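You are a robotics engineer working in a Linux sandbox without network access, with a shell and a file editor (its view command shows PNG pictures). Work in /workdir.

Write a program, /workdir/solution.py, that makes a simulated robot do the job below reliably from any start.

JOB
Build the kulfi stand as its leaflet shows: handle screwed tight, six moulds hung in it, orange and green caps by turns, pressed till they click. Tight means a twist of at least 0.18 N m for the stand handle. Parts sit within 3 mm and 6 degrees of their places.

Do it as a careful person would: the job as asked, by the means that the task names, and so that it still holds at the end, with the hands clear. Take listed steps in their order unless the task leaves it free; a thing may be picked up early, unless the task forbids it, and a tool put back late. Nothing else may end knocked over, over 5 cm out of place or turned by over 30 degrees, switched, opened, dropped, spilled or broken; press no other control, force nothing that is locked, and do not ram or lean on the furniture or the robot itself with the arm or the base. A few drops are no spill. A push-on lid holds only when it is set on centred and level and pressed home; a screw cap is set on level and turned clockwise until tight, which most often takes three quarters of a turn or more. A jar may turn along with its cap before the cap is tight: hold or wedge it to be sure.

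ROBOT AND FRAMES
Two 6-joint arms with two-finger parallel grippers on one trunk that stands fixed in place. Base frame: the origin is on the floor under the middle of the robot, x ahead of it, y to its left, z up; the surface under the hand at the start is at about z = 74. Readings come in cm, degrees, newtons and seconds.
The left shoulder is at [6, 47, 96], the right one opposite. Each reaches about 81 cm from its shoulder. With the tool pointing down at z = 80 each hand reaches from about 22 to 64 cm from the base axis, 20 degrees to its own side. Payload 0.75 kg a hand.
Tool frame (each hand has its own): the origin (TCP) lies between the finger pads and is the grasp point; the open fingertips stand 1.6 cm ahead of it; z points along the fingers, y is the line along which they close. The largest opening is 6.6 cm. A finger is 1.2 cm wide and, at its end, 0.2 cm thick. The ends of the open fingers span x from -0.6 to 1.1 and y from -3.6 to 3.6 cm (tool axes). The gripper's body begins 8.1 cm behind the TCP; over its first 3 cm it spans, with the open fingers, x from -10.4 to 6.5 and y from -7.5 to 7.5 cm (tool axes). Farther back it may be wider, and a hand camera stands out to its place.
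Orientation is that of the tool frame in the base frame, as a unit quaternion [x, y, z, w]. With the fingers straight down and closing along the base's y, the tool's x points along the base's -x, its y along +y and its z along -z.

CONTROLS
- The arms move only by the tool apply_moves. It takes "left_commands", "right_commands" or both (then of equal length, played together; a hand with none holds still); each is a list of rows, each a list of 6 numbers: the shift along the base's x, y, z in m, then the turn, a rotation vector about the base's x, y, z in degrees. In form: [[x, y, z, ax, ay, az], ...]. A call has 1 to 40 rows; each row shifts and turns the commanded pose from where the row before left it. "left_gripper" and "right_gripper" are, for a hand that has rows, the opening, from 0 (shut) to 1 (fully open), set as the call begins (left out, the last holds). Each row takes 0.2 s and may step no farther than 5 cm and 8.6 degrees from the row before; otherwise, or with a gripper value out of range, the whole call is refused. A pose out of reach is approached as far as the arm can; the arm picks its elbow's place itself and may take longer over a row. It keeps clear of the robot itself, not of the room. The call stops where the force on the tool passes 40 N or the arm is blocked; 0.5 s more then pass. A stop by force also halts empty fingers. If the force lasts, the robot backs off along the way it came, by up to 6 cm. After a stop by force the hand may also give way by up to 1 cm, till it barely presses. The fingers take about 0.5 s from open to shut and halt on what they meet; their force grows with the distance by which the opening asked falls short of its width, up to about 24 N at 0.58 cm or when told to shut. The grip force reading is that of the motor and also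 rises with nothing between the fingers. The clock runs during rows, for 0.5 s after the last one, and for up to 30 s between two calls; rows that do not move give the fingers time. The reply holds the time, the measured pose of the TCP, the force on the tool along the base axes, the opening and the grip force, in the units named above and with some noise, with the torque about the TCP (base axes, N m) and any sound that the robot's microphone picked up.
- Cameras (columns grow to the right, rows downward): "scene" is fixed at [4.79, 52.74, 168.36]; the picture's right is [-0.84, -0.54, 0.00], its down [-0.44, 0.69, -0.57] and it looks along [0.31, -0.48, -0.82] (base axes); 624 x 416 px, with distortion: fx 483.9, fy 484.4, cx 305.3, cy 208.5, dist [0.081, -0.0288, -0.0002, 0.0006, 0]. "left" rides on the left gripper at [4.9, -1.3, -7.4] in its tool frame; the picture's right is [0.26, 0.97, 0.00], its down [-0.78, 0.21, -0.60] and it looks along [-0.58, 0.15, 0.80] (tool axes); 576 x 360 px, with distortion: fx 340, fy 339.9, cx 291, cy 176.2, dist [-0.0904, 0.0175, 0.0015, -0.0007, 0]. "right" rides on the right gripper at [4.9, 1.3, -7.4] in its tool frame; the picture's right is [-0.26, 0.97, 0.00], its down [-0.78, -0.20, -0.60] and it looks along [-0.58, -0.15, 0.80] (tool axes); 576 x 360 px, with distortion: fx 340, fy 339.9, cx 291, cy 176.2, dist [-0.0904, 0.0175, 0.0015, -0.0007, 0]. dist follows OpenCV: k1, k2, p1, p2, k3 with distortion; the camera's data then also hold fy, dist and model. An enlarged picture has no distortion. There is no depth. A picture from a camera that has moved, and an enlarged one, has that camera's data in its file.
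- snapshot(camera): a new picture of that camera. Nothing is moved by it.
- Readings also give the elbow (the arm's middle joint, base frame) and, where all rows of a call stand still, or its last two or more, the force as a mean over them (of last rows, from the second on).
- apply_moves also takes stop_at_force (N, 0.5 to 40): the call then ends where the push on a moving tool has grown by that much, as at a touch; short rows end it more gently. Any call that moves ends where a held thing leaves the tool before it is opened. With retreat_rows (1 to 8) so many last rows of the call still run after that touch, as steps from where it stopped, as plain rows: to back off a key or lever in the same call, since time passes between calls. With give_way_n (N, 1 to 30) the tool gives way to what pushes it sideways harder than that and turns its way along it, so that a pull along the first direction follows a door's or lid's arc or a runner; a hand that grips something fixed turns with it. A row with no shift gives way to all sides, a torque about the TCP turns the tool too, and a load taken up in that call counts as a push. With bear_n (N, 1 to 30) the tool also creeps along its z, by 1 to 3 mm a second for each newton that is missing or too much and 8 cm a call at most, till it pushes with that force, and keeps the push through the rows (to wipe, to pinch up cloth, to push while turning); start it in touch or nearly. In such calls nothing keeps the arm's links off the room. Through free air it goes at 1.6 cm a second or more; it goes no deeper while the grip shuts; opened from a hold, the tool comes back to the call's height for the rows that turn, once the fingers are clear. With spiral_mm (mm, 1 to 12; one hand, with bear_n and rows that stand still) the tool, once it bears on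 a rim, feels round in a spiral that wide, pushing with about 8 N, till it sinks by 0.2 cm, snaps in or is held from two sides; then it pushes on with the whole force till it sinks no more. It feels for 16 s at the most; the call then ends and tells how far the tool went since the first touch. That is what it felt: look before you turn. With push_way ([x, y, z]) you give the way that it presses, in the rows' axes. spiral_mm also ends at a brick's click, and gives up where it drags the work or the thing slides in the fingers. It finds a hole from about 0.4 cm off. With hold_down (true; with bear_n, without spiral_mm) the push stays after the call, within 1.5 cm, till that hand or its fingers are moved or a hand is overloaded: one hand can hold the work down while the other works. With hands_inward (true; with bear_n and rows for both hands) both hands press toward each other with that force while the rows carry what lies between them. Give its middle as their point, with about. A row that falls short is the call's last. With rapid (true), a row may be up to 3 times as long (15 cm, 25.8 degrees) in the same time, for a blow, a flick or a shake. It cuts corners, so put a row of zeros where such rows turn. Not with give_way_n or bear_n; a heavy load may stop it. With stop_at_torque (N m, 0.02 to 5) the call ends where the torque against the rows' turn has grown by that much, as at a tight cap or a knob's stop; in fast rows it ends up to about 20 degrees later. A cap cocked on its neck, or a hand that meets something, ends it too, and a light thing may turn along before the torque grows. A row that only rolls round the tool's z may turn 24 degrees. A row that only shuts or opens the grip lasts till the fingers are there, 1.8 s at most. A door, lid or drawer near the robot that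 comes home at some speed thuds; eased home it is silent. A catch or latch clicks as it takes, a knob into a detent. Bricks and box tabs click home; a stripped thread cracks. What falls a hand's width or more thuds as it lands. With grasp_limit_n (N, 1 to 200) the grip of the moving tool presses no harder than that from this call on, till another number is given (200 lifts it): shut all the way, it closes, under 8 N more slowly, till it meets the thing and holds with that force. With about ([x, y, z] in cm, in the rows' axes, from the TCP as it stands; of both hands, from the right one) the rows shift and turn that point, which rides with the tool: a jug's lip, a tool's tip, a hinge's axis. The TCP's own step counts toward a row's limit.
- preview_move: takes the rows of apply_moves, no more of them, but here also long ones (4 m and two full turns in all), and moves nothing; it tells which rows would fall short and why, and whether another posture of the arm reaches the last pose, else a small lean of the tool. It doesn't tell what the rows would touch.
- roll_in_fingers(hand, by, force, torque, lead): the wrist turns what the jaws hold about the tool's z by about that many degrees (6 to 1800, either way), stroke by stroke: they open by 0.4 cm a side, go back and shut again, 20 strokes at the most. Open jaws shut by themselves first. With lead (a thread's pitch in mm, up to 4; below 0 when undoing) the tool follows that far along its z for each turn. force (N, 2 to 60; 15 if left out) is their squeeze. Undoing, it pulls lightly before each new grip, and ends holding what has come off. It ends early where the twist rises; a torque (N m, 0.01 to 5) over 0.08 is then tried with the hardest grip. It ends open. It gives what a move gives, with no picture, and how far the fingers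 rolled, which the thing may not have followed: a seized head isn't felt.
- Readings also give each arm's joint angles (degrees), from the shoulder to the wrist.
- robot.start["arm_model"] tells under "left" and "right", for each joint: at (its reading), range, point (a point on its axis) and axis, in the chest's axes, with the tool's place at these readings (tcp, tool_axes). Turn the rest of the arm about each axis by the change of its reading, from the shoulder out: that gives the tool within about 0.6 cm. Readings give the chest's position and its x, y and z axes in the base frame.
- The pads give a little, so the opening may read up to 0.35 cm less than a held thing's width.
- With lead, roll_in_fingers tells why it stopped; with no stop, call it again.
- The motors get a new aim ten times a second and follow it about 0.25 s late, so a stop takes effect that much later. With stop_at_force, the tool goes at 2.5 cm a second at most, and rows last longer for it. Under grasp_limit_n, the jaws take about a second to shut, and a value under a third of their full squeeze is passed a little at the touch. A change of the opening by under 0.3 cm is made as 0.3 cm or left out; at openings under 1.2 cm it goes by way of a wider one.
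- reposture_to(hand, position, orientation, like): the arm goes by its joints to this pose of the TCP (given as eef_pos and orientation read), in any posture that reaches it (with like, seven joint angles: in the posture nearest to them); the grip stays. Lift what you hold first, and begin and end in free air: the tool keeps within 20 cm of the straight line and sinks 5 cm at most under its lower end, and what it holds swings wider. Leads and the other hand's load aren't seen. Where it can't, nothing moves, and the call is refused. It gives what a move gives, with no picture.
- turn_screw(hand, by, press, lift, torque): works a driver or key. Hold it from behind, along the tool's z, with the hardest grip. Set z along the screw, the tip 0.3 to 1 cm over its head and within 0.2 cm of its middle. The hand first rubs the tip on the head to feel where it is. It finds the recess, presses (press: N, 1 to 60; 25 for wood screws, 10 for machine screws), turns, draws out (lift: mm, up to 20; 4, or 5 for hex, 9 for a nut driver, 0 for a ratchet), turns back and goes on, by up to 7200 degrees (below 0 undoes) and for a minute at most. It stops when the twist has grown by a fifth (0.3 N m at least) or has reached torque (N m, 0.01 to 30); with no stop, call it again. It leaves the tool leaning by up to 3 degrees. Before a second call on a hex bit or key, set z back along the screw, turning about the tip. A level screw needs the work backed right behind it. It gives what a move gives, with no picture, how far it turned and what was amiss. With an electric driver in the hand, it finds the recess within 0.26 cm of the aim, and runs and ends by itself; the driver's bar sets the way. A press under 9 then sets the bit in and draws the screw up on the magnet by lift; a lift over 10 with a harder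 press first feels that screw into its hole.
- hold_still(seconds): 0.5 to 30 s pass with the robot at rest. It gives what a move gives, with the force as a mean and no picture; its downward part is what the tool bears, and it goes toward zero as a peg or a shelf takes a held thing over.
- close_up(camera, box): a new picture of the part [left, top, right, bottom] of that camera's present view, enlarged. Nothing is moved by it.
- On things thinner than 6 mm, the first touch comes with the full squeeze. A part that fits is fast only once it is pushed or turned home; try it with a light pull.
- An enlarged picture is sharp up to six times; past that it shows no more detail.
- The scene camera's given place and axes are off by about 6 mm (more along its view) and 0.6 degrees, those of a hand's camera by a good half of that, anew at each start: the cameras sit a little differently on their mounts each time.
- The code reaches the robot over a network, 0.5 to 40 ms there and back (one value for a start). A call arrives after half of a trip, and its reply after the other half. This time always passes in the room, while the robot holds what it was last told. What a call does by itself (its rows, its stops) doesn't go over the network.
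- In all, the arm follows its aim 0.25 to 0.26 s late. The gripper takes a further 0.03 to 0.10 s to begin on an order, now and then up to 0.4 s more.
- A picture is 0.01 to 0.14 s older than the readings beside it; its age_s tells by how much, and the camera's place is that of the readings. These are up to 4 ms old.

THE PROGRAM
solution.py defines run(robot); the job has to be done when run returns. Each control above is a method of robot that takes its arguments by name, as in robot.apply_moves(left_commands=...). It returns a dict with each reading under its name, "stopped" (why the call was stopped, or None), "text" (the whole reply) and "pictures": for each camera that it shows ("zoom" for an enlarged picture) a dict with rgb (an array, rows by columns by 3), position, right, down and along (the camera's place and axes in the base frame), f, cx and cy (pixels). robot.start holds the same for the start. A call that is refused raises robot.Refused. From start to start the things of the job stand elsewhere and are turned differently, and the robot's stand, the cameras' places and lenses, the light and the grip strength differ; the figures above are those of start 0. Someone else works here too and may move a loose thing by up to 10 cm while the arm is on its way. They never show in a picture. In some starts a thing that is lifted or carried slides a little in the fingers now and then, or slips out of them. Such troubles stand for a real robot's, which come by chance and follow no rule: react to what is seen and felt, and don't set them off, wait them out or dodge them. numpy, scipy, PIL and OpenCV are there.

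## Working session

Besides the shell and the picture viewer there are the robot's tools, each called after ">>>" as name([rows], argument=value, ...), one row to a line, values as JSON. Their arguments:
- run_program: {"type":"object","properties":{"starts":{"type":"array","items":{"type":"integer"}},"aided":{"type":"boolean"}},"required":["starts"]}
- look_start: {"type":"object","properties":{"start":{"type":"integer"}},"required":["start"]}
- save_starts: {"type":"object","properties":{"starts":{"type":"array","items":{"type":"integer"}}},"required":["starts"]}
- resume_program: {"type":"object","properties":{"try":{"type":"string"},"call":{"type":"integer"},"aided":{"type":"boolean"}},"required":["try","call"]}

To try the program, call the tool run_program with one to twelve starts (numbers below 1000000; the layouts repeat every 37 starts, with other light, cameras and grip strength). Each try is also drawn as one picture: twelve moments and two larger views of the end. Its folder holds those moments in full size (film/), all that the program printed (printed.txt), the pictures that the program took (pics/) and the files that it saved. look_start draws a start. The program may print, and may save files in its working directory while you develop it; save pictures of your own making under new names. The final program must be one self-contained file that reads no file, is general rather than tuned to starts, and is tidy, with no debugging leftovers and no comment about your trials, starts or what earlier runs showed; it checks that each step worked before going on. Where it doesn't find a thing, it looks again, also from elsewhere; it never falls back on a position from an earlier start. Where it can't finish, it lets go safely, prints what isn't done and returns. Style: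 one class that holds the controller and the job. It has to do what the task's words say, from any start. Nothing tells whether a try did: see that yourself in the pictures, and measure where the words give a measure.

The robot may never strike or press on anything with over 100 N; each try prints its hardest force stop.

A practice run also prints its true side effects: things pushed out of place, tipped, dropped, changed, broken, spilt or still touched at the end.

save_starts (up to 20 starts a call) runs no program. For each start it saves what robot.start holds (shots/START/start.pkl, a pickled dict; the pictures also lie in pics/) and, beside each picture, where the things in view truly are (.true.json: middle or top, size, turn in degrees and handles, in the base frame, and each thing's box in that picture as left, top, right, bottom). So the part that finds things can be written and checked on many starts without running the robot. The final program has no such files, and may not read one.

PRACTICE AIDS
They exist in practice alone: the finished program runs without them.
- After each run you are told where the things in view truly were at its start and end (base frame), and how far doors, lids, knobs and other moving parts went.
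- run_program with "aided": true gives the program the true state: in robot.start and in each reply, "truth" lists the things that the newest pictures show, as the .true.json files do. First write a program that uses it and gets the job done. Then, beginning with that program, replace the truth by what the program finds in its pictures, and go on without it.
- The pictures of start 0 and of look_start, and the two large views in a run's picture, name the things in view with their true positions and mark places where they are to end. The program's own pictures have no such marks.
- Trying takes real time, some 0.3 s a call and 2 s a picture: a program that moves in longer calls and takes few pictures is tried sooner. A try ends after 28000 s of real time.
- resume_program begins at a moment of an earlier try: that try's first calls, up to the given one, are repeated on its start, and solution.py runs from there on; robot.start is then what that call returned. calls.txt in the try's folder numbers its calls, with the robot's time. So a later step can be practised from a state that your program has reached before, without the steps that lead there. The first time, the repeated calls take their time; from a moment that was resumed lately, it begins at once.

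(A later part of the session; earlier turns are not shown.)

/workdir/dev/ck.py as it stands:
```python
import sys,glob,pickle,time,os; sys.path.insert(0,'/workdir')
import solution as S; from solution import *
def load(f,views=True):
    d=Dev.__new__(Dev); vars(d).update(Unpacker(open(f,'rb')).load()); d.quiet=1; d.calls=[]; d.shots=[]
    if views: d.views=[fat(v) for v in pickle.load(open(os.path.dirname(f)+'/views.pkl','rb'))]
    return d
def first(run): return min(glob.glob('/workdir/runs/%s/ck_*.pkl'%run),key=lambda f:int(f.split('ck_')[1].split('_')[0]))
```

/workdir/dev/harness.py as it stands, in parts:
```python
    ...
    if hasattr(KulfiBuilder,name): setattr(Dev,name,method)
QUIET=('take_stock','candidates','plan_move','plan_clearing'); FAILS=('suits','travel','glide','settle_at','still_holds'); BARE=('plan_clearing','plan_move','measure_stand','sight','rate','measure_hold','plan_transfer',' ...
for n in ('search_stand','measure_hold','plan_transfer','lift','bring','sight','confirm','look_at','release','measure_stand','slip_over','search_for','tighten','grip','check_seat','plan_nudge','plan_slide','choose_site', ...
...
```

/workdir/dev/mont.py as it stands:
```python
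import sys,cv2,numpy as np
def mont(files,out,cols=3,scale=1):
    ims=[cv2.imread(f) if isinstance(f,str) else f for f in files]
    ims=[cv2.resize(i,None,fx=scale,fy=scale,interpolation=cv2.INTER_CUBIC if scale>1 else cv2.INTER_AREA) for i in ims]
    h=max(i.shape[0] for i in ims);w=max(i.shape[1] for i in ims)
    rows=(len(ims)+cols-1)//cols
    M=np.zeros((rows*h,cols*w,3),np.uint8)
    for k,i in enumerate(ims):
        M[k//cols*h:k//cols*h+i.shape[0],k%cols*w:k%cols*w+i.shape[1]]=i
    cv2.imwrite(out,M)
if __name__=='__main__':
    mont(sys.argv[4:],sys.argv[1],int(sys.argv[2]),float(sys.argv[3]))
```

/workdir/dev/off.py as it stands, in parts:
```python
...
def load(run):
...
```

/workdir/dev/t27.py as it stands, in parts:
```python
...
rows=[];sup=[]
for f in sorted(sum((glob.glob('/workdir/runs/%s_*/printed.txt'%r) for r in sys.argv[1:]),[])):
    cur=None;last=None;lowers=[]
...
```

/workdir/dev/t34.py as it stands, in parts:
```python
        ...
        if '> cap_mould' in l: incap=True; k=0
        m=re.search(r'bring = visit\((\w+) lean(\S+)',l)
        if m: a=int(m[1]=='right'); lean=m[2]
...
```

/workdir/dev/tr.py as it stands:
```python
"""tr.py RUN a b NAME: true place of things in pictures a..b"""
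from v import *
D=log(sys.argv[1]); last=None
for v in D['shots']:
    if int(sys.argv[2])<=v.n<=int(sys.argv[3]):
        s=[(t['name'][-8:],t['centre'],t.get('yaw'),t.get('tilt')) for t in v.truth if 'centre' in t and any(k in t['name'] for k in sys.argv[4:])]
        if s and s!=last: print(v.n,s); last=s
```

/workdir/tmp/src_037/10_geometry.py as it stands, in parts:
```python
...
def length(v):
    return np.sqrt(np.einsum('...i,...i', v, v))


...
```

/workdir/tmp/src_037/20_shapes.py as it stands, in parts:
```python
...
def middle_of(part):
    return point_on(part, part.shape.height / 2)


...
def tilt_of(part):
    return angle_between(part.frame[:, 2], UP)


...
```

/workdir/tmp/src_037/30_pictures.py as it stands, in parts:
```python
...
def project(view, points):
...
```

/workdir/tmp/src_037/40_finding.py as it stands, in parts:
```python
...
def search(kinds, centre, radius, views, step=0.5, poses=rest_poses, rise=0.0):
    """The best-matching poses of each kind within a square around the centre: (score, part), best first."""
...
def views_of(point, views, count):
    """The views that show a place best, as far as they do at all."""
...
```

View /workdir/runs/038_start28/film.png

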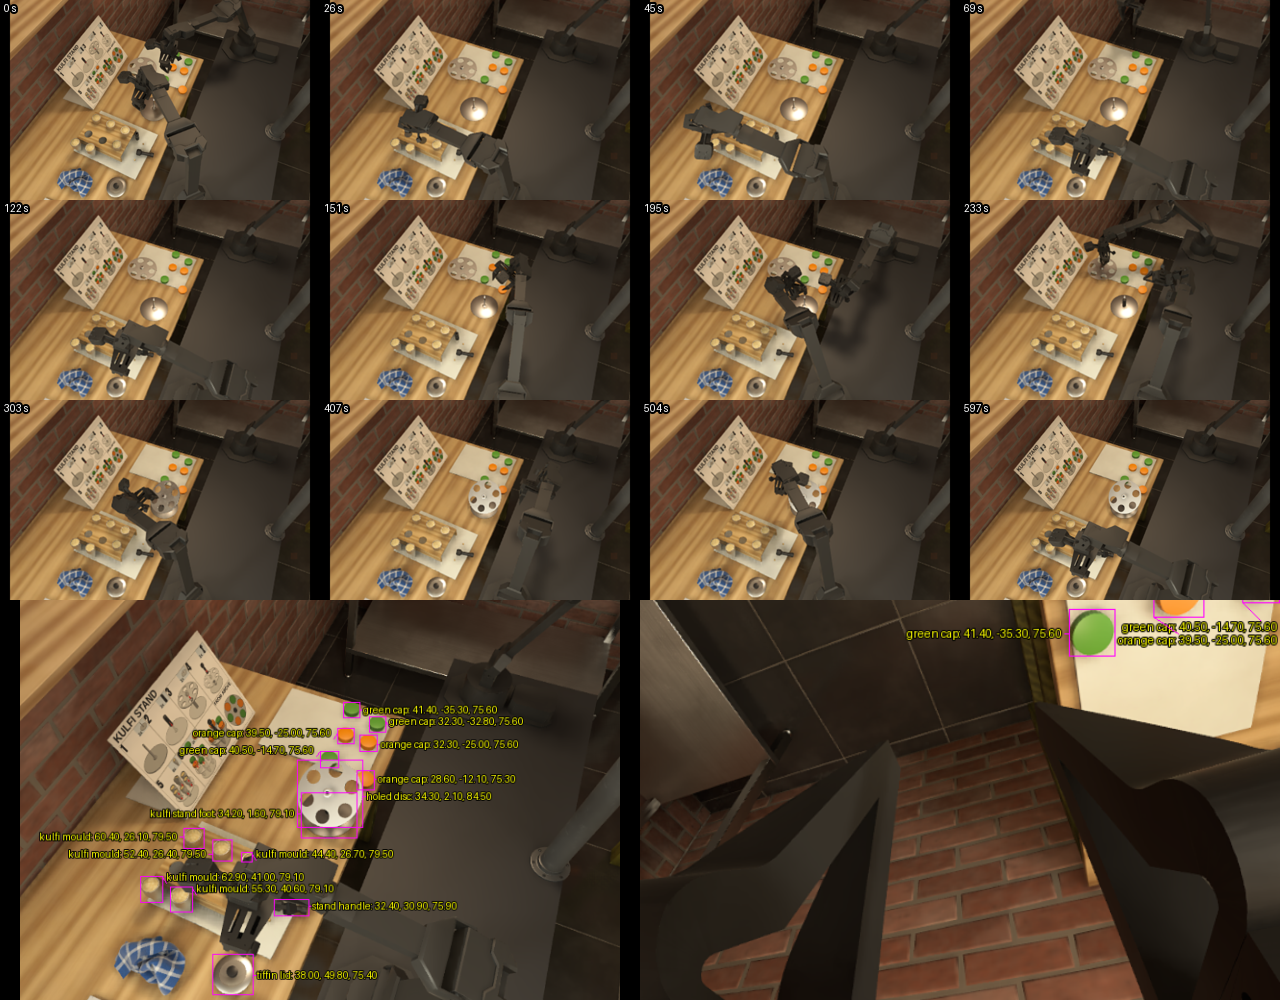

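```bash
cd /workdir/dev && cat > t36.py <<'EOF'
"""threading sequences: t36.py KIND RUN.."""
import re,glob,sys
for f in sorted(sum((glob.glob('/workdir/runs/%s_*/printed.txt'%r) for r in sys.argv[2:]),[])):
    on=False; out=[]
    for l in open(f):
        if '> thread' in l: on=sys.argv[1] in l
        if not on: continue
        m=re.search(r'bring = visit\((\w+) lean(\S+)',l)
        if m: out.append(m[1][0].upper()+m[2])
        m=re.search(r'lower \[(.*?)\].* = (\S+) F \[(.*)\]',l)
        if m: out.append('%.1f+%s(%.0f)'%(float(m[1].split()[2])-80,m[2].lstrip('0'),float(m[3].split()[2])))
        if 'sinks_over = False' in l: out.append('x')
        if 'check_seat' in l: out.append('OK' if 'True' in l else 'NO')
        if 'thread =' in l: on=False
    print(f.split('/')[-2].replace('_start','/'),' '.join(out[:22]))
EOF
python3 t36.py disc 028 034 036 038;  python3 t36.py handle 034 036 038 | cut -c1-120 | paste - - | column -t -s$'\t' | cut -c1-200; python3 t36.py sleeve 038; N=12 python3 t34.py 038
```

```text
028/0 R0 3.1+.66(4) 2.8+.43(-1) 1.9+.70(6) NO OK
028/2 R-20 3.3+.49(0) 2.9+.43(-2) 2.1+.63(8) OK
028/3 R-30 3.4+.17(-1) 2.4+.42(5) 1.3+.52(1) OK
028/4 R-10 3.2+.64(0) 2.9+.87(0) OK
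028/5 R-0 3.5+1.07(14) 3.5+1.04(15) 3.4+1.06(14) 3.4+1.08(13) 3.4+1.05(16) 3.4+.63(3) 3.2+.94(7) OK
028/6 R1 3.3+.13(0) 2.3+.49(10) 1.2+1.41(19) OK
034/10 R-20 3.3+1.16(17) x 3.3+1.11(18) x 3.4+1.02(18) x 3.4+1.10(19) x 3.4+.64(14) 3.1+.90(17) OK
034/11 R1 3.2+1.04(14) x 3.2+1.06(16) x 3.1+1.02(14) x 3.1+.99(16) x 3.1+1.02(16) x 3.1+.24(-1) 2.2+.49(1) 1.0+1.59(16) NO NO L1 3.5+.99(14) x 3.5+.61(7) 3.2+.90(8) OK
034/12 R-9 3.4+1.07(16) x 3.4+1.07(10) x 3.4+1.04(14) x 3.4+1.09(15) x 3.4+1.00(15) x 3.4+.61(3) 3.1+.20(-0) 2.2+.69(6) OK
034/4 R-0 3.2+.04(-2) 2.2+.17(-0) 1.1+.24(1) OK
034/6 R0 3.2+.31(0) 2.8+.46(4) 2.0+.81(16) OK
034/7 R1 3.4+.58(8) 3.1+.83(7) OK
034/8 R-0 3.3+.61(11) 3.0+.90(9) OK
034/9 R-10 3.0+1.06(18) x 3.0+.12(0) 2.0+.52(12) OK
036/13 R0 3.0+.22(0) 2.0+.26(-0) 0.9+.30(-1) OK
036/14 R-20 3.2+-0.04(1) 2.1+.57(5) OK
036/15 R-29 3.1+.59(4) 2.8+.89(5) OK
036/16 R0 3.4+.98(13) x 3.4+.98(13) x 3.4+1.04(15) x 3.4+1.08(11) x 3.4+1.02(14) x 3.4+.64(5) 3.1+.90(8) OK
036/17 R0 3.5+1.08(17) x 3.5+1.03(16) x 3.5+.71(16) x 3.5+1.12(16) x 3.5+1.15(17) x 3.5+.40(1) 3.0+.53(-1) OK
036/18 R0 3.3+.70(7) x 3.3+.34(0) 2.8+.54(2) OK
036/19 R-20 3.2+.61(9) 2.9+.90(9) OK
036/20 R0 3.2+.29(-1) 2.3+.26(-1) 1.1+.81(6) OK
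038/21 R-10 3.1+.22(1) 2.2+.43(3) 1.0+.20(1) OK
038/22 R1 3.1+.31(-0) 2.6+.41(3) 1.8+.83(14) NO NO L-0 3.3+.60(4) 3.0+.06(-1) 2.1+.67(11) NO NO L-0 3.3+.22(0) 2.3+.42(4) 1.2+1.42(16) OK
038/23 R0 3.0+.15(1) 2.0+.48(6) 0.9+1.55(18) NO NO R-0 3.0+.66(7) 2.8+.87(9) OK
038/24 R0 3.2+.19(1) 2.2+.52(5) OK
038/25 R0 3.3+1.06(15) x 3.2+.33(1) 2.8+.24(-0) 2.0+.76(7) OK
038/26 R-10 3.4+.16(1) 2.5+.41(8) 1.3+1.51(15) OK
038/28 R-11 3.1+.70(3) x 3.2+.68(3) 2.9+.90(4) NO
038/29 R-50 3.2+1.01(5) x 3.3+.45(0) 2.9+.57(-1) OK
038/21 L30 2.9+.47(3) 2.2+.35(2) 1.0+1.43(11) OK
038/22 L-0 3.2+-0.42(0) 1.8+.06(2) 0.7+.04(2) -0.4+.08(1) -1.5+.05(2) -2.5+.15(2) -3.6+.17(2) -4.7+.17(2) OK
038/23 L-10 3.3+.09(-0) 2.3+.17(2) 1.2+-0.05(2) 0.0+-0.05(2) -1.1+-0.04(2) -2.3+-0.02(3) -3.4+-0.15(2) -4.5+-0.05(12) OK
038/24 L-21 3.0+-0.27(2) 1.6+.12(2) 0.5+.08(3) -0.6+.16(2) -1.7+.21(2) -2.8+.31(3) -3.8+.21(2) -4.9+.20(2) OK
038/25 L22 3.1+.47(3) 2.3+.23(4) 1.2+1.18(17) OK
038/26 L-0 2.9+-0.02(2) 1.8+-0.05(3) 0.7+.30(5) -0.5+.37(3) -1.6+.20(3) -2.7+.18(2) -3.8+.19(3) -5.0+.20(2) OK
038/28 L-56 3.2+-0.09(2) 2.0+-0.07(2) 0.9+.20(4) -0.2+-0.04(2) -1.3+-0.09(2) -2.4+.22(2) -3.6+.27(4) -4.7+.12(2) OK
038/29 L-0 3.2+.29(2) 2.3+.29(2) 1.2+.83(9) OK
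0.23 s24 n655 #1 r12 hov[ 0.04 -0.04 0.62] dip[-0.08 0.01 -0.06] low[ 0.05 -0.06 -0.87] vis[ 0.04 -0.04 -0.07] t2 m0 dq[-0. 0.6 0.2 0.2 -0.2 -0.1]
0.24 s21 n852 #1 r-0 hov[ 0.06 -0.05 0.47] dip[-0.08 -0.05 -0.49] low[ 0.11 -0.07 -0.86] vis[-0.02 0.08 0.03] t1 m0 dq[ 0. 1.1 -0.1 -0. -0.1 0. ]
0.26 s24 n772 #2 r11 hov[ 0.15 -0.04 0.7 ] dip[-0.11 0.04 -0.6 ] low[ 0.09 0.07 -0.84] vis[ 0.15 -0.04 -0.11] t7 m0 dq[ 0.1 1.1 0.4 -0.2 -0.4 0.1]
0.31 s25 n1426 #1 r-4 hov[ 0.04 -0.07 0.56] dip[-0.11 -0.07 -0.13] low[ 0.08 0.01 -0.79] vis[0.03 0.04 0.06] t1 m0 dq[ 0. 0.7 0.1 0. -0.1 -0.1]
0.34 s21 n732 #1 r1 hov[0.1 0.04 0.38] dip[ 0.02 -0.01 -0.12] low[ 0.13 -0.01 -0.76] vis[ 0.01 0.04 -0.01] t1 m0 dq[-0.1 0.6 -0.1 0.2 0.1 0.1]
0.47 s22 n745 #1 r14 hov[0.07 0.07 0.58] dip[ 0.27 0.1 -0.02] low[ 0.29 0.25 -0.62] vis[-0.07 -0.04 0.05] t3 m0 dq[ 0. 0.9 -0.6 0. -0.4 0.1]
0.49 s25 n1372 #1 r4 hov[-0.1 -0.04 -0.05] dip[ 0.11 -0.01 -0.14] low[ 0.19 -0. -0.61] vis[-0.08 -0.05 -0.12] t1 m0 dq[ 0. 0.1 -0.1 0. -0.5 0.1]
0.88 s24 n757 #1 r11 hov[0. 0.04 0.38] dip[-0.05 0.05 0.08] low[ 0.2 -0.03 -0.22] vis[ 0.05 -0.16 -0.12] t2 m0 dq[-0.1 0.4 -0.1 0.4 0.1 -0.3]
0.94 s23 n806 #1 r-0 hov[0.07 0.1 0.47] dip[-0.06 0.09 -0.02] low[ 0.19 0.05 -0.17] vis[ 0.07 0.16 -0.04] t0 m0 dq[ 0. 0.5 0.1 -0.1 -0. 0.1]
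1.06 s25 n1596 #1 r0 hov[0.07 0.01 0.24] dip[ 0.06 -0.01 0. ] low[ 0.1 0.01 -0.04] vis[ 0.05 -0.1 -0.11] t1 m0 dq[-0.1 0. 0.4 0.3 -0.5 -0.1]
1.08 s29 n975 #1 r40 hov[0. 0.03 0.61] dip[-0.1 -0.01 -0.03] low[ 0.24 0.04 -0.01] vis[ 0.07 0.15 -0.03] t0 m0 dq[ 0. 0.6 0. -0.4 0. 0.3]
1.09 s25 n1612 #2 r0 hov[ 0.05 -0.07 0.43] dip[-0.03 -0.13 0.11] low[ 0.02 -0.12 -0.01] vis[ 0.1 -0.1 -0.09] t0 m0 dq[-0. 0.3 0.1 -0.1 -0.1 -0. ]
49 pecks 5 failedbash: column: command not found
```

```bash
cd /workdir && W=190 ./q 038 28 294 370 "look_at\|CHECKP\| confirm\|lift = True\|take = True\| fetch = [lr]\|search_for\|candidates" | head -20; cd dev; python3 t36.py handle 034 036 038 | cut -c1-90 | paste - - - ; python3 tr.py 038_start28 247 270 disc; cat ../src/40_finding.py
```

```text
[294 376s] rate disc[21.87 17.59 82.93] t69.1 s0.28 r0.66 d0.16 n451 [-12.63 15.59 -1.57]
[300 381s] rate disc[22.56 9.38 82.55] t74.8 s0.48 r1.13 d0.07 n657 [-11.94 7.38 -1.95]
[300 381s] > fetch [disc[22.56 9.38 82.55] t74.8] [disc[34.03 1.98 82.18] t0.0]
[300 381s] plan_move = plan(1.19 visit(left lean-30 tilt45 az178 c0.46 o4.0) -> visit(left lean-30 tilt30 az150 c0.37 o4.0))
[300 381s] > take disc[22.56 9.38 82.55] t74.8 visit(left lean-30 tilt45 az178 c0.46 o4.0)
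[304 387s] rate disc[22.75 9.55 82.76] t75.9 s0.15 r0.35 d0.13 n210 [-11.75 7.55 -1.74]
[316 397s] grip = False
[316 397s] take = False
[323 405s] rate disc[23.74 9.46 83.16] t81.4 s0.11 r0.27 d0.03 n517 [-10.56 7.36 -1.34]
[341 458s] rate disc[19.96 12.4 82.2] t111.4 s0.49 r1.14 d0.11 n265 [-14.34 10.3 -2.3]
[341 458s] plan_move = None
[341 458s] plan_clearing = None
[341 458s] > nudge disc[19.96 12.4 82.2] t111.4
[341 458s] plan_nudge disc[19.96 12.4 82.2] t111.4 = None
[341 458s] nudge = False
[341 458s] fetch = None
[341 458s] thread = False
[347 464s] measure_stand = False
[359 478s] measure_stand = True
[359 478s] search_stand = None
034/10 L-92 2.9+.38(5) OK	034/11 L-82 3.5+.93(10) x 3.5+.37(7) OK	034/12 L70 3.4+.36(6) OK
034/4 L50 3.4+1.10(7) x 3.4+.35(9) OK	034/6 L72 3.2+.40(4) OK	034/7 L70 3.2+.96(10) x 3.2+.94(11) x 3.2+.39(4) OK
034/8 L-80 3.3+.43(6) OK	034/9 L-82 3.5+1.03(8) x 3.5+.45(5) OK	036/13 L-100 -5.1+.43(5) R30 3.1+.39(15) OK
036/14 L71 3.3+.97(9) x 3.3+.94(8) x 3.3+.95(8) x 3.3+1.09(8) x 3.3+1.09(11) x 3.3+.40(4) 	036/15 L-92 -5.1+.25(3) L-92 3.1+.93(10) x 3.1+.40(6) OK	036/16 L40 3.3+.99(7) x 3.3+1.05(7) x 3.2+1.07(8) x 3.2+1.13(9) x 3.2+1.14(6) x 3.2+1.06(8
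036/17 L-86 2.7+.39(3) OK	036/18 L-71 3.4+.40(4) OK	036/19 R66 3.3+.42(6) OK
036/20 L-77 3.2+.34(7) OK	038/21 L51 3.1+.40(12) OK	038/22 L60 3.4+.37(10) OK
038/23 L60 3.6+.42(7) OK	038/24 L81 3.2+.39(5) OK	038/25 L-81 3.1+.41(7) OK
038/26 L70 3.3+1.16(11) x 3.4+.38(4) OK	038/28 	038/29 R71 3.3+.42(4) OK
247 [('led disc', [34.3, 1.7, 84.8], 29.0, 0)]
255 [('led disc', [34.6, 2.0, 84.5], 25.0, 35)]
# ---------------------------------------------------------------- finding and measuring things

COLOURS = ('black', 'orange', 'green', 'steel')
DIRECTIONS = 8
SEEN = 1 << 16    # a map holds SEEN where the view is free, plus the strength of what it shows


def colour_shares(rgb):
    """How much pixels have each of the COLOURS, from 0 to 1."""
    red, green, blue = np.moveaxis(rgb.astype(np.float32) + 1, -1, 0)
    warmth = (red - blue) / red
    black = np.minimum((135 - rgb.max(-1).astype(np.float32)) / 35, (0.62 - warmth) / 0.12)
    orange = np.minimum(warmth - np.interp(red, [100, 170, 235, 255], [0.72, 0.62, 0.62, 0.55]),
                        red / green - np.interp(red, [100, 170], [1.6, 1.2])) / 0.08
    steel = np.minimum((0.5 - warmth) / 0.12, (red - 90) / 40)
    return np.clip([black, orange, (green / np.maximum(red, blue) - 1.05) / 0.15, steel], 0, 1)


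def shows_colour(part):
    """An upright mould only mirrors the table."""
    return part.shape.colour and (part.kind != 'mould' or tilt_of(part) > 45)


def ground_maps(view, low, size, cell, level, blur):
    """Edge strength by direction, and colours, of a picture laid onto a level plane."""
    xs, ys = (low[i] + cell * np.arange(size[i]) for i in range(2))
    grid = np.stack([*np.meshgrid(xs, ys, indexing='ij'), np.full(size, level)], -1)
    pixels = project(view, grid)
    if not hasattr(view, 'free'):
        view.free = robot_mask(view)
    free = in_picture(view, pixels) & (sample(view.free, pixels) > 0) & ((grid - view.eye) @ view.frame[:, 2] > 3)
    footprint = cell * view.focal[0] / length(grid.mean((0, 1)) - view.eye)
    rgb = sample(cv2.GaussianBlur(view.rgb, (0, 0), max(0.6, 0.45 * footprint)), pixels)
    lab = cv2.cvtColor(rgb.astype(np.float32) / 255, cv2.COLOR_RGB2Lab)
    dx, dy = (cv2.Sobel(lab, -1, *order, scale=1 / 8) for order in ((0, 1), (1, 0)))
    xx, xy, yy = (dx * dx).sum(-1), (dx * dy).sum(-1), (dy * dy).sum(-1)
    layers = []
    for angle in np.arange(DIRECTIONS) * 2 * np.pi / DIRECTIONS:
        along = (xx + yy + (xx - yy) * np.cos(angle)) / 2 + xy * np.sin(angle)
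        edge = np.maximum(xx + yy - 4 * along, 0).astype(np.float32)
        edge = edge / (edge + 2.0 ** 2)
        edge = cv2.GaussianBlur(edge, (0, 0), blur / cell)
        layers.append(0.5 + (edge - 0.8 * cv2.blur(edge, (int(2.5 / cell) | 1,) * 2)) / 2)
    layers += list(0.35 + 0.5 * colour_shares(rgb))
    return (np.array(layers) * 255 + SEEN).astype(np.int32) * free


def search(kinds, centre, radius, views, step=0.5, poses=rest_poses, rise=0.0):
    """The best-matching poses of each kind within a square around the centre: (score, part), best first."""
    cell, level = 0.4 * step, TABLE + 3 + rise
    offsets = np.arange(-radius, radius + step / 2, step)
    shapes = [SHAPES[kind] for kind in kinds]
    reach = radius + 7 + max(BOARD[0] if shape.wires else shape.profile[:, 0].max() for shape in shapes)
    low, count = np.asarray(centre[:2]) - reach, int(2 * reach / cell)
    trials = []
    for kind in kinds:
        for height, tilt, bearings in poses(kind):
            for frame in spin(2, np.array(bearings, float)) @ spin(1, tilt):
                origin = np.array([*centre[:2], height + rise]) - frame[:, 2] * SHAPES[kind].height / 2
                trials.append(thing(kind, origin, frame))
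    strength, seen, asked = np.zeros((3, len(trials), len(offsets), len(offsets)), np.float32)
    for view in views:
        maps = ground_maps(view, low, (count, count), cell, level, 0.3 * step).ravel()
        for index, trial in enumerate(trials):
            points, tangents = outline(trial, view.eye, 1.5 if trial.shape.wires else 0.6)
            sight = points - view.eye
            flat = tangents - sight * (tangents[:, 2:] / sight[:, 2:])
            layer = np.round(bearing(flat) * DIRECTIONS / 180).astype(int) % DIRECTIONS
            if shows_colour(trial):
                tinted = np.tile(trial.shape.tinted, (3, 1)) @ trial.frame.T + trial.origin
                sight = np.r_[sight, tinted - view.eye]
                layer = np.r_[layer, [DIRECTIONS + COLOURS.index(trial.shape.colour)] * len(tinted)]
            scale = (level - view.eye[2]) / np.minimum(sight[:, 2:], -1)
            i, j = (np.clip((view.eye[k] + scale * (sight[:, k:k + 1] + offsets) - low[k]) / cell + 0.5, 0,
                            count - 1).astype(np.int32) for k in range(2))
            total = maps.take(((layer[:, None].astype(np.int32) * count + i) * count)[:, :, None] + j[:, None]).sum(0)
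            strength[index] += total % SEEN / 127.5 - total // SEEN
            seen[index] += total // SEEN
            asked[index] += len(layer)
    score = strength / (seen + 0.3 * asked / len(views) + 0.1 * asked)
    found = []
    for _, group in groupby(range(len(trials)), lambda index: (trials[index].kind, round(tilt_of(trials[index])))):
        group = list(group)
        best = score[group].max(0)
        for i, j in np.argwhere(best == ndimage.maximum_filter(best, int(2.5 / step) | 1)):
            trial = trials[group[score[group, i, j].argmax()]]
            found.append((best[i, j], thing(trial.kind, trial.origin + [offsets[i], offsets[j], 0], trial.frame)))
    return sorted(found, key=lambda entry: -entry[0])


def edge_profiles(part, riders, view, blockers, reach):
    """Across each visible edge of the part, the picture's contrast every half pixel, and how the edge moves there.

    The slopes are pixels per cm of shift and per degree of turn about the part's middle.
    """
    scale = view.focal[0] / length(middle_of(part) - view.eye)
    size = max(part.shape.height, np.ptp(fixed_edges(part.kind, 1.0)[0][:, 0]))
    group = [part] + [carried(rider, part.origin, part.frame) for rider in riders]
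    points, tangents = joint_outline(group, view.eye, round(float(np.clip(5 / scale, size / 45, 1.0)), 1))
    pixels = project(view, points)
    keep = in_picture(view, pixels, 5) & ((points - view.eye) @ view.frame[:, 2] > 2)
    keep[keep] = ~hidden(points[keep], view.eye, view.robot, 0.08)
    keep[keep] = ~hidden(points[keep], view.eye, blockers, -0.03)
    if keep.sum() < 3:
        return None
    points, tangents, pixels = points[keep], tangents[keep], pixels[keep]
    along = unit(project(view, points + 0.01 * tangents) - pixels)
    across = along[:, ::-1] * [-1, 1]
    span = int(2 * (reach * scale + 4))
    line = pixels[:, None] + np.arange(-span - 1, span + 2)[:, None] / 2 * across[:, None]
    if not hasattr(view, 'lab'):
        view.lab = lab_of(view)
    strips = [sample(view.lab, line + shift * along[:, None]) for shift in (-1.5, 0, 1.5)]
    colours = sum(strips) / 3
    contrast = length(colours[:, 2:] - colours[:, :-2])
    slant = length(strips[2] - strips[0])[:, 1:-1] / 3
    shifts = np.stack([((project(view, points + 0.01 * axis) - pixels) * across).sum(1) / 0.01 for axis in np.eye(3)], 1)
    return Record(contrast=contrast, clean=np.maximum(contrast - 1.5 * slant, 0), span=span, scale=scale,
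                  slopes=np.c_[shifts, np.cross(points - middle_of(part), shifts) * np.pi / 180], across=across)


def nearest_edges(profile, width):
    """For each profile, the offset in pixels of the edge that fits best within about the width, and its weight."""
    contrast, offsets = profile.contrast, np.arange(1 - profile.span, profile.span) / 2
    peak = (contrast[:, 1:-1] >= contrast[:, 2:]) & (contrast[:, 1:-1] > contrast[:, :-2])
    merit = peak * np.sqrt(profile.clean[:, 1:-1]) * np.exp(-0.5 * (offsets / width) ** 2)
    row, best = np.arange(len(merit)), merit.argmax(1)
    a, b, c = (contrast[row, best + k] for k in range(3))
    offset = offsets[best] + 0.25 * np.clip((a - c) / np.minimum(a - 2 * b + c, -1e-6), -1, 1)
    return offset, np.clip((profile.clean[row, best + 1] - 0.7) / 1.5, 0, 1) * (merit.max(1) > 0)


def nudged(part, change):
    """The part shifted by change[:3] and turned about its middle by change[3:]."""
    rotation, middle = turn(change[3:]), middle_of(part)
    return thing(part.kind, middle + change[:3] + rotation @ (part.origin - middle), rotation @ part.frame)


def fit(guess, views, spread, blockers=(), riders=()):
    """The pose near the guess whose outline, with that of the riders given in its frame, matches the views best.

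    The columns of spread are the guess's independent uncertainties (shift, turn). The result's support is the
    share of its visible outline that lies on an edge, its evidence that outline's count of points, and its doubt
    the uncertainty of its middle.
    """
    part, moved = nudged(guess, np.zeros(6)), np.zeros(spread.shape[1])
    extent = length(fixed_edges(part.kind, 1.0)[0] - UP * part.shape.height / 2).max()
    wander = max(length(spread[:3].T).max(), np.radians(length(spread[3:].T).max()) * extent / 2)
    chance = np.random.default_rng(0)
    for stage in (1, 0.5, 0, 0, 0):
        profiles = [p for view in views if (p := edge_profiles(part, riders, view, blockers, 3 * wander * stage + 0.1))]
        if not profiles:
            return thing(part.kind, guess.origin, guess.frame, support=0.0, evidence=0, doubt=np.inf)
        slopes = np.concatenate([p.slopes for p in profiles]) @ spread
        if stage:
            moved = moved + best_change(profiles, slopes, moved, stage, wander, chance)
        else:
            change, covariance, matched = refined_change(profiles, slopes, moved)
            moved = moved + change
        part = nudged(guess, spread @ moved)
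    doubt = np.sqrt(np.linalg.eigvalsh(spread[:3] @ covariance @ spread[:3].T)[-1])
    return thing(part.kind, part.origin, part.frame, support=matched.mean(), evidence=len(matched), doubt=doubt)


def best_change(profiles, slopes, moved, stage, wander, chance):
    """A coarse fit: tries ever closer sets of pose changes against the blurred edge profiles."""
    best = np.zeros((1, len(moved)))
    spans = np.concatenate([np.full(len(p.clean), p.span) for p in profiles])
    starts = np.cumsum(2 * spans + 1) - spans - 1
    for width in stage * np.array([1.2, 0.7, 0.4, 0.2, 0.1]):
        table = []
        for p in profiles:
            edge = p.clean ** 2 / (p.clean ** 2 + 1.5 ** 2) * (0.6 + 0.4 * p.clean / (p.clean + 6))
            edge = edge * (p.contrast >= 0.9 * ndimage.maximum_filter1d(p.contrast, 5, axis=1))
            sigma = max(1.5, 0.4 * width * wander * p.scale)
            table.append(ndimage.gaussian_filter1d(edge, sigma, axis=1).ravel() * sigma ** 0.7)
        tries = np.r_[best, (best[:, None] + width * chance.normal(size=(len(best), 600 // len(best), len(moved))))
                      .reshape(-1, len(moved))]
        cells = np.clip(np.rint(2 * tries @ slopes.T).astype(int), -spans, spans) + starts
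        merit = np.concatenate(table)[cells].mean(1) * (1 - 0.008 * ((tries + moved) ** 2).sum(1))
        best = tries[np.argsort(-merit)[:10]]
    return best[0]


def refined_change(profiles, slopes, moved):
    """A least-squares step to the nearest edges, in which each picture may be off by its calibration."""
    offsets, weights = joined([nearest_edges(p, max(1.5, 0.06 * p.scale)) for p in profiles])
    tolerance = np.concatenate([np.full(len(p.clean), max(0.7, 0.03 * p.scale)) for p in profiles])
    slack = np.zeros((len(slopes), 2 * len(profiles)))
    first = 0
    for k, p in enumerate(profiles):
        slack[first:first + len(p.across), 2 * k:2 * k + 2] = p.across * max(0.25, 0.03 * p.scale)
        first += len(p.across)
    slopes = np.c_[slopes, slack]
    change, prior = np.zeros(slopes.shape[1]), np.r_[moved, np.zeros(slack.shape[1])]
    for _ in range(5):
        miss = (offsets - slopes @ change) / tolerance
        weight = 0.5 * weights / (1 + miss ** 2) / tolerance ** 2
        covariance = np.linalg.inv(slopes.T @ (slopes * weight[:, None]) + np.eye(len(change)))
        change = covariance @ (slopes.T @ (weight * offsets) - prior)
    count = len(moved)
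    return change[:count], covariance[:count, :count], weights * np.exp(-0.25 * miss ** 2)


def loose_spread(part, shift=0.35):
    """Uncertainty of a thing found at rest."""
    lean = 6.5 if part.kind in CAPS or tilt_of(part) > 10 else 0.1 if part.shape.wires else 1
    yaw = 1 if part.shape.wires else 2.5 if part.kind == 'disc' else 0.01
    return block_diag(np.diag([shift, shift, 0.4]), resting_frame(part.frame[:, 2]) * [lean, lean, yaw])


def tint_of(part, views, blockers=()):
    """How well the part has its kind's colour in the views, from 0 to 1."""
    if not shows_colour(part):
        return 1.0
    points, shares = part.shape.tinted @ part.frame.T + part.origin, []
    for view in views:
        pixels = project(view, points)
        seen = in_picture(view, pixels) & ~hidden(points + unit(view.eye - points), view.eye, [*view.robot, *blockers])
        shares += list(colour_shares(sample(view.rgb, pixels[None])[0])[COLOURS.index(part.shape.colour)][seen])
    return float(np.mean(shares)) if shares else 0.0


def views_of(point, views, count):
    """The views that show a place best, as far as they do at all."""
    probes = point + np.r_[[np.zeros(3)], 5 * heading(60.0 * np.arange(6))]
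    merits = [(in_picture(view, project(view, probes)) & ((probes - view.eye) @ view.frame[:, 2] > 3)
               & ~hidden(probes, view.eye, view.robot)).mean() * unit(view.eye - point)[2]
              / np.sqrt(length(view.eye - point)) for view in views]
    return [views[index] for index in np.argsort(merits)[::-1][:count] if merits[index] > 0]
```

```bash
cd /workdir && grep "plan_move\|> thread\|> hang\|> cap_m\|grip = F\|nudge\|clearing" runs/038_start25/printed.txt | sed 's/  */ /g; s/visit//g' | cut -c1-150 | head -60
```

```text
[545 952s] > thread sleeve
[545 952s] plan_move = plan(0.80 (left lean20 tilt20 az153 c0.23 o3.6) -> (left lean20 tilt20 az-105 c0.33 o3.6))
[598 1012s] > thread disc
[598 1012s] plan_move = plan(0.19 (right lean-0 tilt0 az-168 c0.09 o4.0) -> (right lean-0 tilt0 az-135 c0.10 o4.0))
[670 1087s] > thread handle
[670 1087s] plan_move = plan(2.42 (left lean-80 tilt2 az160 c0.12 o3.2) -> (left lean-80 tilt80 az180 c0.84 o3.2))
[796 1234s] > hang_mould
[1104 1803s] plan_move = plan(1.47 (left lean20 tilt58 az159 c0.92 o5.8) -> (left lean20 tilt20 az15 c0.31 o5.8))
[1132 1840s] > hang_mould
[1132 1840s] plan_move = plan(1.44 (right lean-40 tilt40 az-128 c0.49 o5.8) -> (right lean-40 tilt40 az-90 c0.47 o5.8))
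[1165 1891s] > hang_mould
[1165 1891s] plan_move = plan(0.83 (left lean20 tilt20 az-155 c0.26 o5.8) -> (left lean20 tilt20 az-15 c0.33 o5.8))
[1204 1935s] > hang_mould
[1204 1935s] plan_move = plan(4.97 (left lean-10 tilt10 az138 c0.18 o5.8) -> (left lean-10 tilt10 az150 c0.78 o5.8))
[1233 1976s] plan_move = plan(0.61 (right lean-0 tilt2 az-37 c0.15 o5.8) -> (right lean-0 tilt0 az-15 c0.16 o5.8))
[1265 2020s] > hang_mould
[1265 2020s] plan_move = plan(0.94 (left lean-20 tilt20 az150 c0.26 o5.8) -> (left lean-20 tilt20 az150 c0.44 o5.8))
[1300 2057s] > hang_mould
[1300 2057s] plan_move = plan(2.70 (left lean-40 tilt40 az137 c0.44 o5.8) -> (left lean-40 tilt40 az60 c1.48 o5.3))
[1329 2089s] > cap_mould
[1329 2089s] plan_move = plan(1.09 (right lean5 tilt2 az-170 c0.10 o6.4) -> (right lean5 tilt5 az90 c0.43 o6.4))
[1391 2162s] > cap_mould
[1391 2162s] plan_move = plan(0.74 (right lean-0 tilt0 az134 c0.16 o6.4) -> (right lean-0 tilt0 az180 c0.58 o5.9))
[1447 2225s] > cap_mould
[1447 2225s] plan_move = plan(2.66 (right lean45 tilt33 az94 c0.39 o6.4) -> (right lean45 tilt45 az120 c1.23 o6.4))
[1502 2281s] > cap_mould
[1502 2281s] plan_move = plan(0.72 (right lean-0 tilt1 az-148 c0.14 o6.4) -> (right lean-0 tilt0 az-120 c0.58 o5.9))
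[1558 2335s] > cap_mould
[1558 2335s] plan_move = plan(0.71 (right lean-0 tilt3 az-141 c0.17 o6.4) -> (right lean-0 tilt0 az-60 c0.54 o5.9))
[1647 2436s] > cap_mould
[1647 2436s] plan_move = plan(1.49 (right lean10 tilt7 az147 c0.62 o6.4) -> (right lean10 tilt10 az90 c0.75 o5.9))
```

```bash
cd /workdir && V="look_at\|CHECKP\| confirm\|lift = True\|take = True\| fetch = [lr]\|search_for"; ./q 038 23 680 705 "$V" | head -14; echo; ./q 038 29 432 460 "$V" | head -14; echo;  ./q 038 21 508 535 "$V" | head -14; echo; ./q 038 26 255 285 "$V" | head; echo; ./q 038 22 735 775 "$V" | head -24
```

```text
[680 785s] rate green cap[34.32 -42.77 75.31] t16.2 s0.88 r1.53 d0.03 n151 [0.42 -0.07 -0.09]
[687 791s] grip = True
[690 793s] measure_hold = green cap[34.33 -42.92 79.63] t13.4 s0.78 d0.03 off[0.43 -0.02 -0.07] tilt13
[690 793s] bring = None
[690 793s] cap_mould = False
[696 803s] measure_stand = True
[696 803s] > cap_mould
[696 803s] > fetch [green cap[44.45 -40.75 75.51] t1.6, green cap[45.17 -24.34 75.51] t1.5 ..3] [green cap[42.25 0.8 84.23] t0.0]
[696 803s] > set_down right [green cap[52.04 -0.13 74.8] t0.0, green cap[38.93 30.82 75.6] t0.0 ..15]
[697 803s] measure_hold = green cap[34.34 -42.92 79.63] t13.2 s0.76 d0.03 off[0.44 -0.02 -0.07] tilt13
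[700 807s] measure_hold = green cap[51.16 -43.04 79.75] t1.0 s0.85 d0.03 off[0.36 -0.04 -0.05] tilt0
[700 807s] bring = visit(right lean2 tilt2 az-180 c0.10 o6.4)
[700 807s] > put right green cap[51.19 -43.14 75.6] t0.0 6.40
[704 811s] lower [51.19 -43.14 74.65] = 0.13 F [-0.1 0.5 2.3]

[433 491s] rate mould[52.29 27.16 79.54] t0.9 s0.64 r1.38 d0.05 n156 [0.29 0.16 0.04]
[436 492s] rate mould[52.3 27.15 79.54] t1.1 s0.58 r1.30 d0.03 n397 [0.3 0.15 0.04]
[441 496s] grip = True
[444 500s] measure_hold = mould[52.18 27.18 87.29] t0.2 s0.72 d0.03 off[0.08 0.08 0.29] tilt0
[444 500s] bring = None
[444 500s] hang_mould = False
[451 512s] measure_stand = True
[451 512s] > hang_mould
[451 512s] > fetch [mould[52.3 27.15 79.54] t1.1] [mould[48.57 4.52 80.11] t0.0, mould[39.27 9.88 80.11] t0.0 ..5]
[452 512s] measure_hold = mould[52.18 27.19 87.3] t0.2 s0.72 d0.03 off[0.08 0.09 0.3] tilt0
[455 521s] measure_hold = mould[48.61 15.24 87.58] t0.2 s0.71 d0.03 off[0.21 0.04 0.28] tilt0
[455 521s] bring = visit(left lean-4 tilt4 az-90 c2.49 o5.8)
[456 521s] measure_stand = True
[456 521s] > put left mould[48.48 15.22 80.2] t0.0 5.80

[512 604s] measure_hold = mould[41.74 -13.1 87.62] t0.3 s0.56 d0.03 off[0.34 0.1 -0.08] tilt1
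[512 604s] bring = visit(left lean-60 tilt60 az149 c1.60 o5.3)
[513 604s] measure_stand = False
[521 621s] measure_hold = mould[41.79 -12.9 87.68] t0.8 s0.66 d0.03 off[0.39 0.3 -0.02] tilt1
[521 621s] measure_stand = True
[521 621s] sight = True
[521 621s] > put left mould[41.99 -13.07 80.] t0.0 5.30
[525 626s] lower [41.99 -13.07 75.55] = 0.18 F [-6.1 12.6 5.3]
[529 628s] PREVIEW left hand would fall short: row 1, 2, 3, 4 (row 1: the arm would meet the other arm; short by 0.9 cm and 0.0 degrees; another postu

[259 313s] release right 4.00 = pic259
[267 324s] measure_stand = False
[279 341s] measure_stand = True
[279 341s] search_stand = None
[285 349s] measure_stand = True
[285 349s] check_seat = True
[285 349s] thread = True
[285 349s] > thread handle
[285 349s] > fetch [handle[33.62 18.7 76.24] t86.9] [handle[34.3 0.92 87.4] t0.0]
[285 349s] plan_move = plan(1.84 visit(left lean70 tilt17 az-179 c0.30 o4.5) -> visit(left lean70 tilt70 az-105 c0.70 o4.5))

[745 857s] lower [30.89 6.18 83.55] = 0.47 F [-1.4 1.2 7.6]
[747 858s] lower [30.89 6.18 83.15] = 0.63 F [0.6 2. 12.9]
[748 858s] measure_hold = orange cap[30.83 6.49 84.89] t4.9 s0.82 d0.03 off[-0.17 0.39 0.39] tilt17
[748 858s] sinks_over = False
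[751 860s] measure_hold = orange cap[31.13 6.14 89.41] t16.7 s0.99 d0.03 off[-0.07 0.24 0.21] tilt17
[757 870s] measure_hold = orange cap[31.15 6.16 89.43] t17.6 s0.87 d0.03 off[-0.05 0.26 0.13] tilt18
[757 870s] measure_stand = True
[757 870s] sight = True
[757 870s] slip_over = False
[757 870s] cap_mould = False
[765 884s] measure_stand = True
[765 884s] > cap_mould
[765 884s] > fetch [orange cap[29.04 -17.16 75.59] t13.6, orange cap[41.18 -25.35 75.71] t2.2 ..6] [orange cap[30.88 6.14 84.13] t0.0]
[765 884s] > set_down right [orange cap[47.79 -0.42 74.8] t0.0, orange cap[34.64 15.46 74.8] t0.0 ..15]
[766 884s] measure_hold = orange cap[31.13 6.13 89.44] t17.2 s0.99 d0.03 off[-0.17 0.23 0.14] tilt18
[773 907s] measure_hold = orange cap[34.19 -25.37 79.85] t1.0 s0.98 d0.03 off[0.19 0.23 0.15] tilt1
[773 907s] bring = visit(right lean29 tilt29 az-164 c0.38 o6.4)
[773 907s] > put right orange cap[34.04 -25.55 75.9] t0.0 6.40
```

```bash
cd /workdir && grep -n "tilt16" runs/036_start17/printed.txt | head -3 | cut -c1-150; cat dev/v.py; W=170 ./q 038 25 98 545 "look_at\|CHECKP\|lift = True\|take = True\| fetch = [lr]\|candidates" | awk 'NR<8 || /search_for/ || /place_foot/' | head -30
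```

```text
772:[1402 1872s]  measure_hold = orange cap[43.37 -9.18 85.01] t0.5 s0.78 d0.03 off[0.27 0.62 0.21] tilt16
# v.py RUN_or_START n n ... : pictures with the model drawn in (suffix r = raw)
from off import *
import os
def log(run):
    d=sorted(glob.glob('/workdir/runs/*_start'+run if '_' not in run else '/workdir/runs/'+run))[-1]
    D=pickle.load(open(d+'/log.pkl','rb')); D['by']={v.n:v for v in D['shots']}; D['dir']=d; return D
def shot(D,n):
    v=D['by'][n]
    if v.rgb.ndim<3: v.rgb=cv2.imdecode(v.rgb,cv2.IMREAD_COLOR)
    return v
def overlay(v,parts,z=1):
    im=cv2.resize(v.rgb[...,::-1],None,fx=z,fy=z,interpolation=cv2.INTER_CUBIC)
    for p in parts:
        if ((middle_of(p)-v.eye)@v.frame[:,2])>3: draw(v,outline(p,v.eye,.35)[0],im,(255,0,255) if getattr(p,'place','')=='held' else (255,0,0),z)
    return im
if __name__=='__main__':
    if os.path.exists('/workdir/tmp/a.png'): os.remove('/workdir/tmp/a.png')
    D=log(sys.argv[1]); ims=[]
    for a in sys.argv[2:]:
        v=shot(D,int(a.rstrip('r'))); z=(1 if len(sys.argv)>4 else 1.5)*576/v.rgb.shape[1] if len(sys.argv)>3 else 1152/v.rgb.shape[1]
        im=overlay(v,[] if a[-1]=='r' else [thing(k,o,f,place=p) for k,o,f,p in v.model if p not in('hand','lost')],z); cv2.putText(im,a,(5,20),0,.6,(0,255,0),2); ims.append(im)
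    mont(ims,'/workdir/tmp/a.png',1 if len(ims)==1 else 2 if len(ims)<=4 else 3)
[98 92s] take_stock = None
[98 92s] stock mould:doubtful
[104 131s] rate mould[78.4 7.41 76.71] t99.4 s0.24 r0.00 d0.05 n381 [15.4 -9.09 -2.79]
[104 131s] confirm = None
[107 133s] resync left
[111 138s] resync left
[121 149s] resync left
[145 193s] search_for = None
[190 278s] search_for = None
[221 339s] search_for = None
[257 425s] search_for = None
[290 489s] search_for = None
[330 557s] search_for = None
[354 612s] search_for = None
[378 646s] search_for = None
[415 735s] search_for = None
[463 813s] search_for = None
[488 862s] search_for = None
[518 919s] search_for = None
[518 919s] > place_foot
[545 952s] place_foot = True
```

```bash
cd /workdir && W=200 ./q 038 25 98 1110 "xxxx" | grep "mould\[4[012]\.[0-9]* 2[012]\." | head -20; cd dev; cat > t37.py <<'EOF'
from ck import *
from off import mont
d=load(first('038_start25')); P=np.array([41.5,21.9,76.5])
for p in d.parts:
    if p.kind in('mould','sleeve','handle'): print(p.kind,p.place,middle_of(p),'%.0f'%tilt_of(p))
ims=[]
for v in views_of(P,d.views,12):
    u=project(v,P); h=9*v.focal[0]/length(P-v.eye); M=np.array([[150/h,0,150-150/h*u[0]],[0,150/h,150-150/h*u[1]]]); ims.append(cv2.warpAffine(v.rgb[...,::-1].copy(),M,(300,300),flags=cv2.INTER_CUBIC))
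mont(ims,'/workdir/tmp/a.png',4)
EOF
python3 t37.py
```

```text
[1098 1791s] candidates = [mould[42.12 21.68 76.58] t77.3 s0.59 r1.09 d0.03, mould[39.35 18.76 75.97] t73.4 s0.25 r0.56 d0.05 ..60]
[1104 1803s] rate mould[42.07 21.66 76.63] t77.1 s0.60 r1.33 d0.03 n364 [0.57 -0.24 0.13]
[1104 1803s] > take mould[42.07 21.66 76.63] t77.1 visit(left lean20 tilt58 az159 c0.92 o5.8)
[1108 1813s] rate mould[42.35 21.53 76.24] t71.7 s0.56 r0.48 d0.10 n137 [0.85 -0.37 -0.26]
handle loose [32.67 11.14 75.83] 78
sleeve loose [35.94 28.78 77.74] 0
mould loose [52.29 31.17 79.52] 1
mould loose [55.61 15.74 79.82] 0
mould loose [63.16 24.2  79.82] 1
mould loose [63.59 16.17 79.8 ] 0
mould loose [40.48 13.71 79.21] 0
mould lost [ 53.01 -46.19  77.88] 94
```

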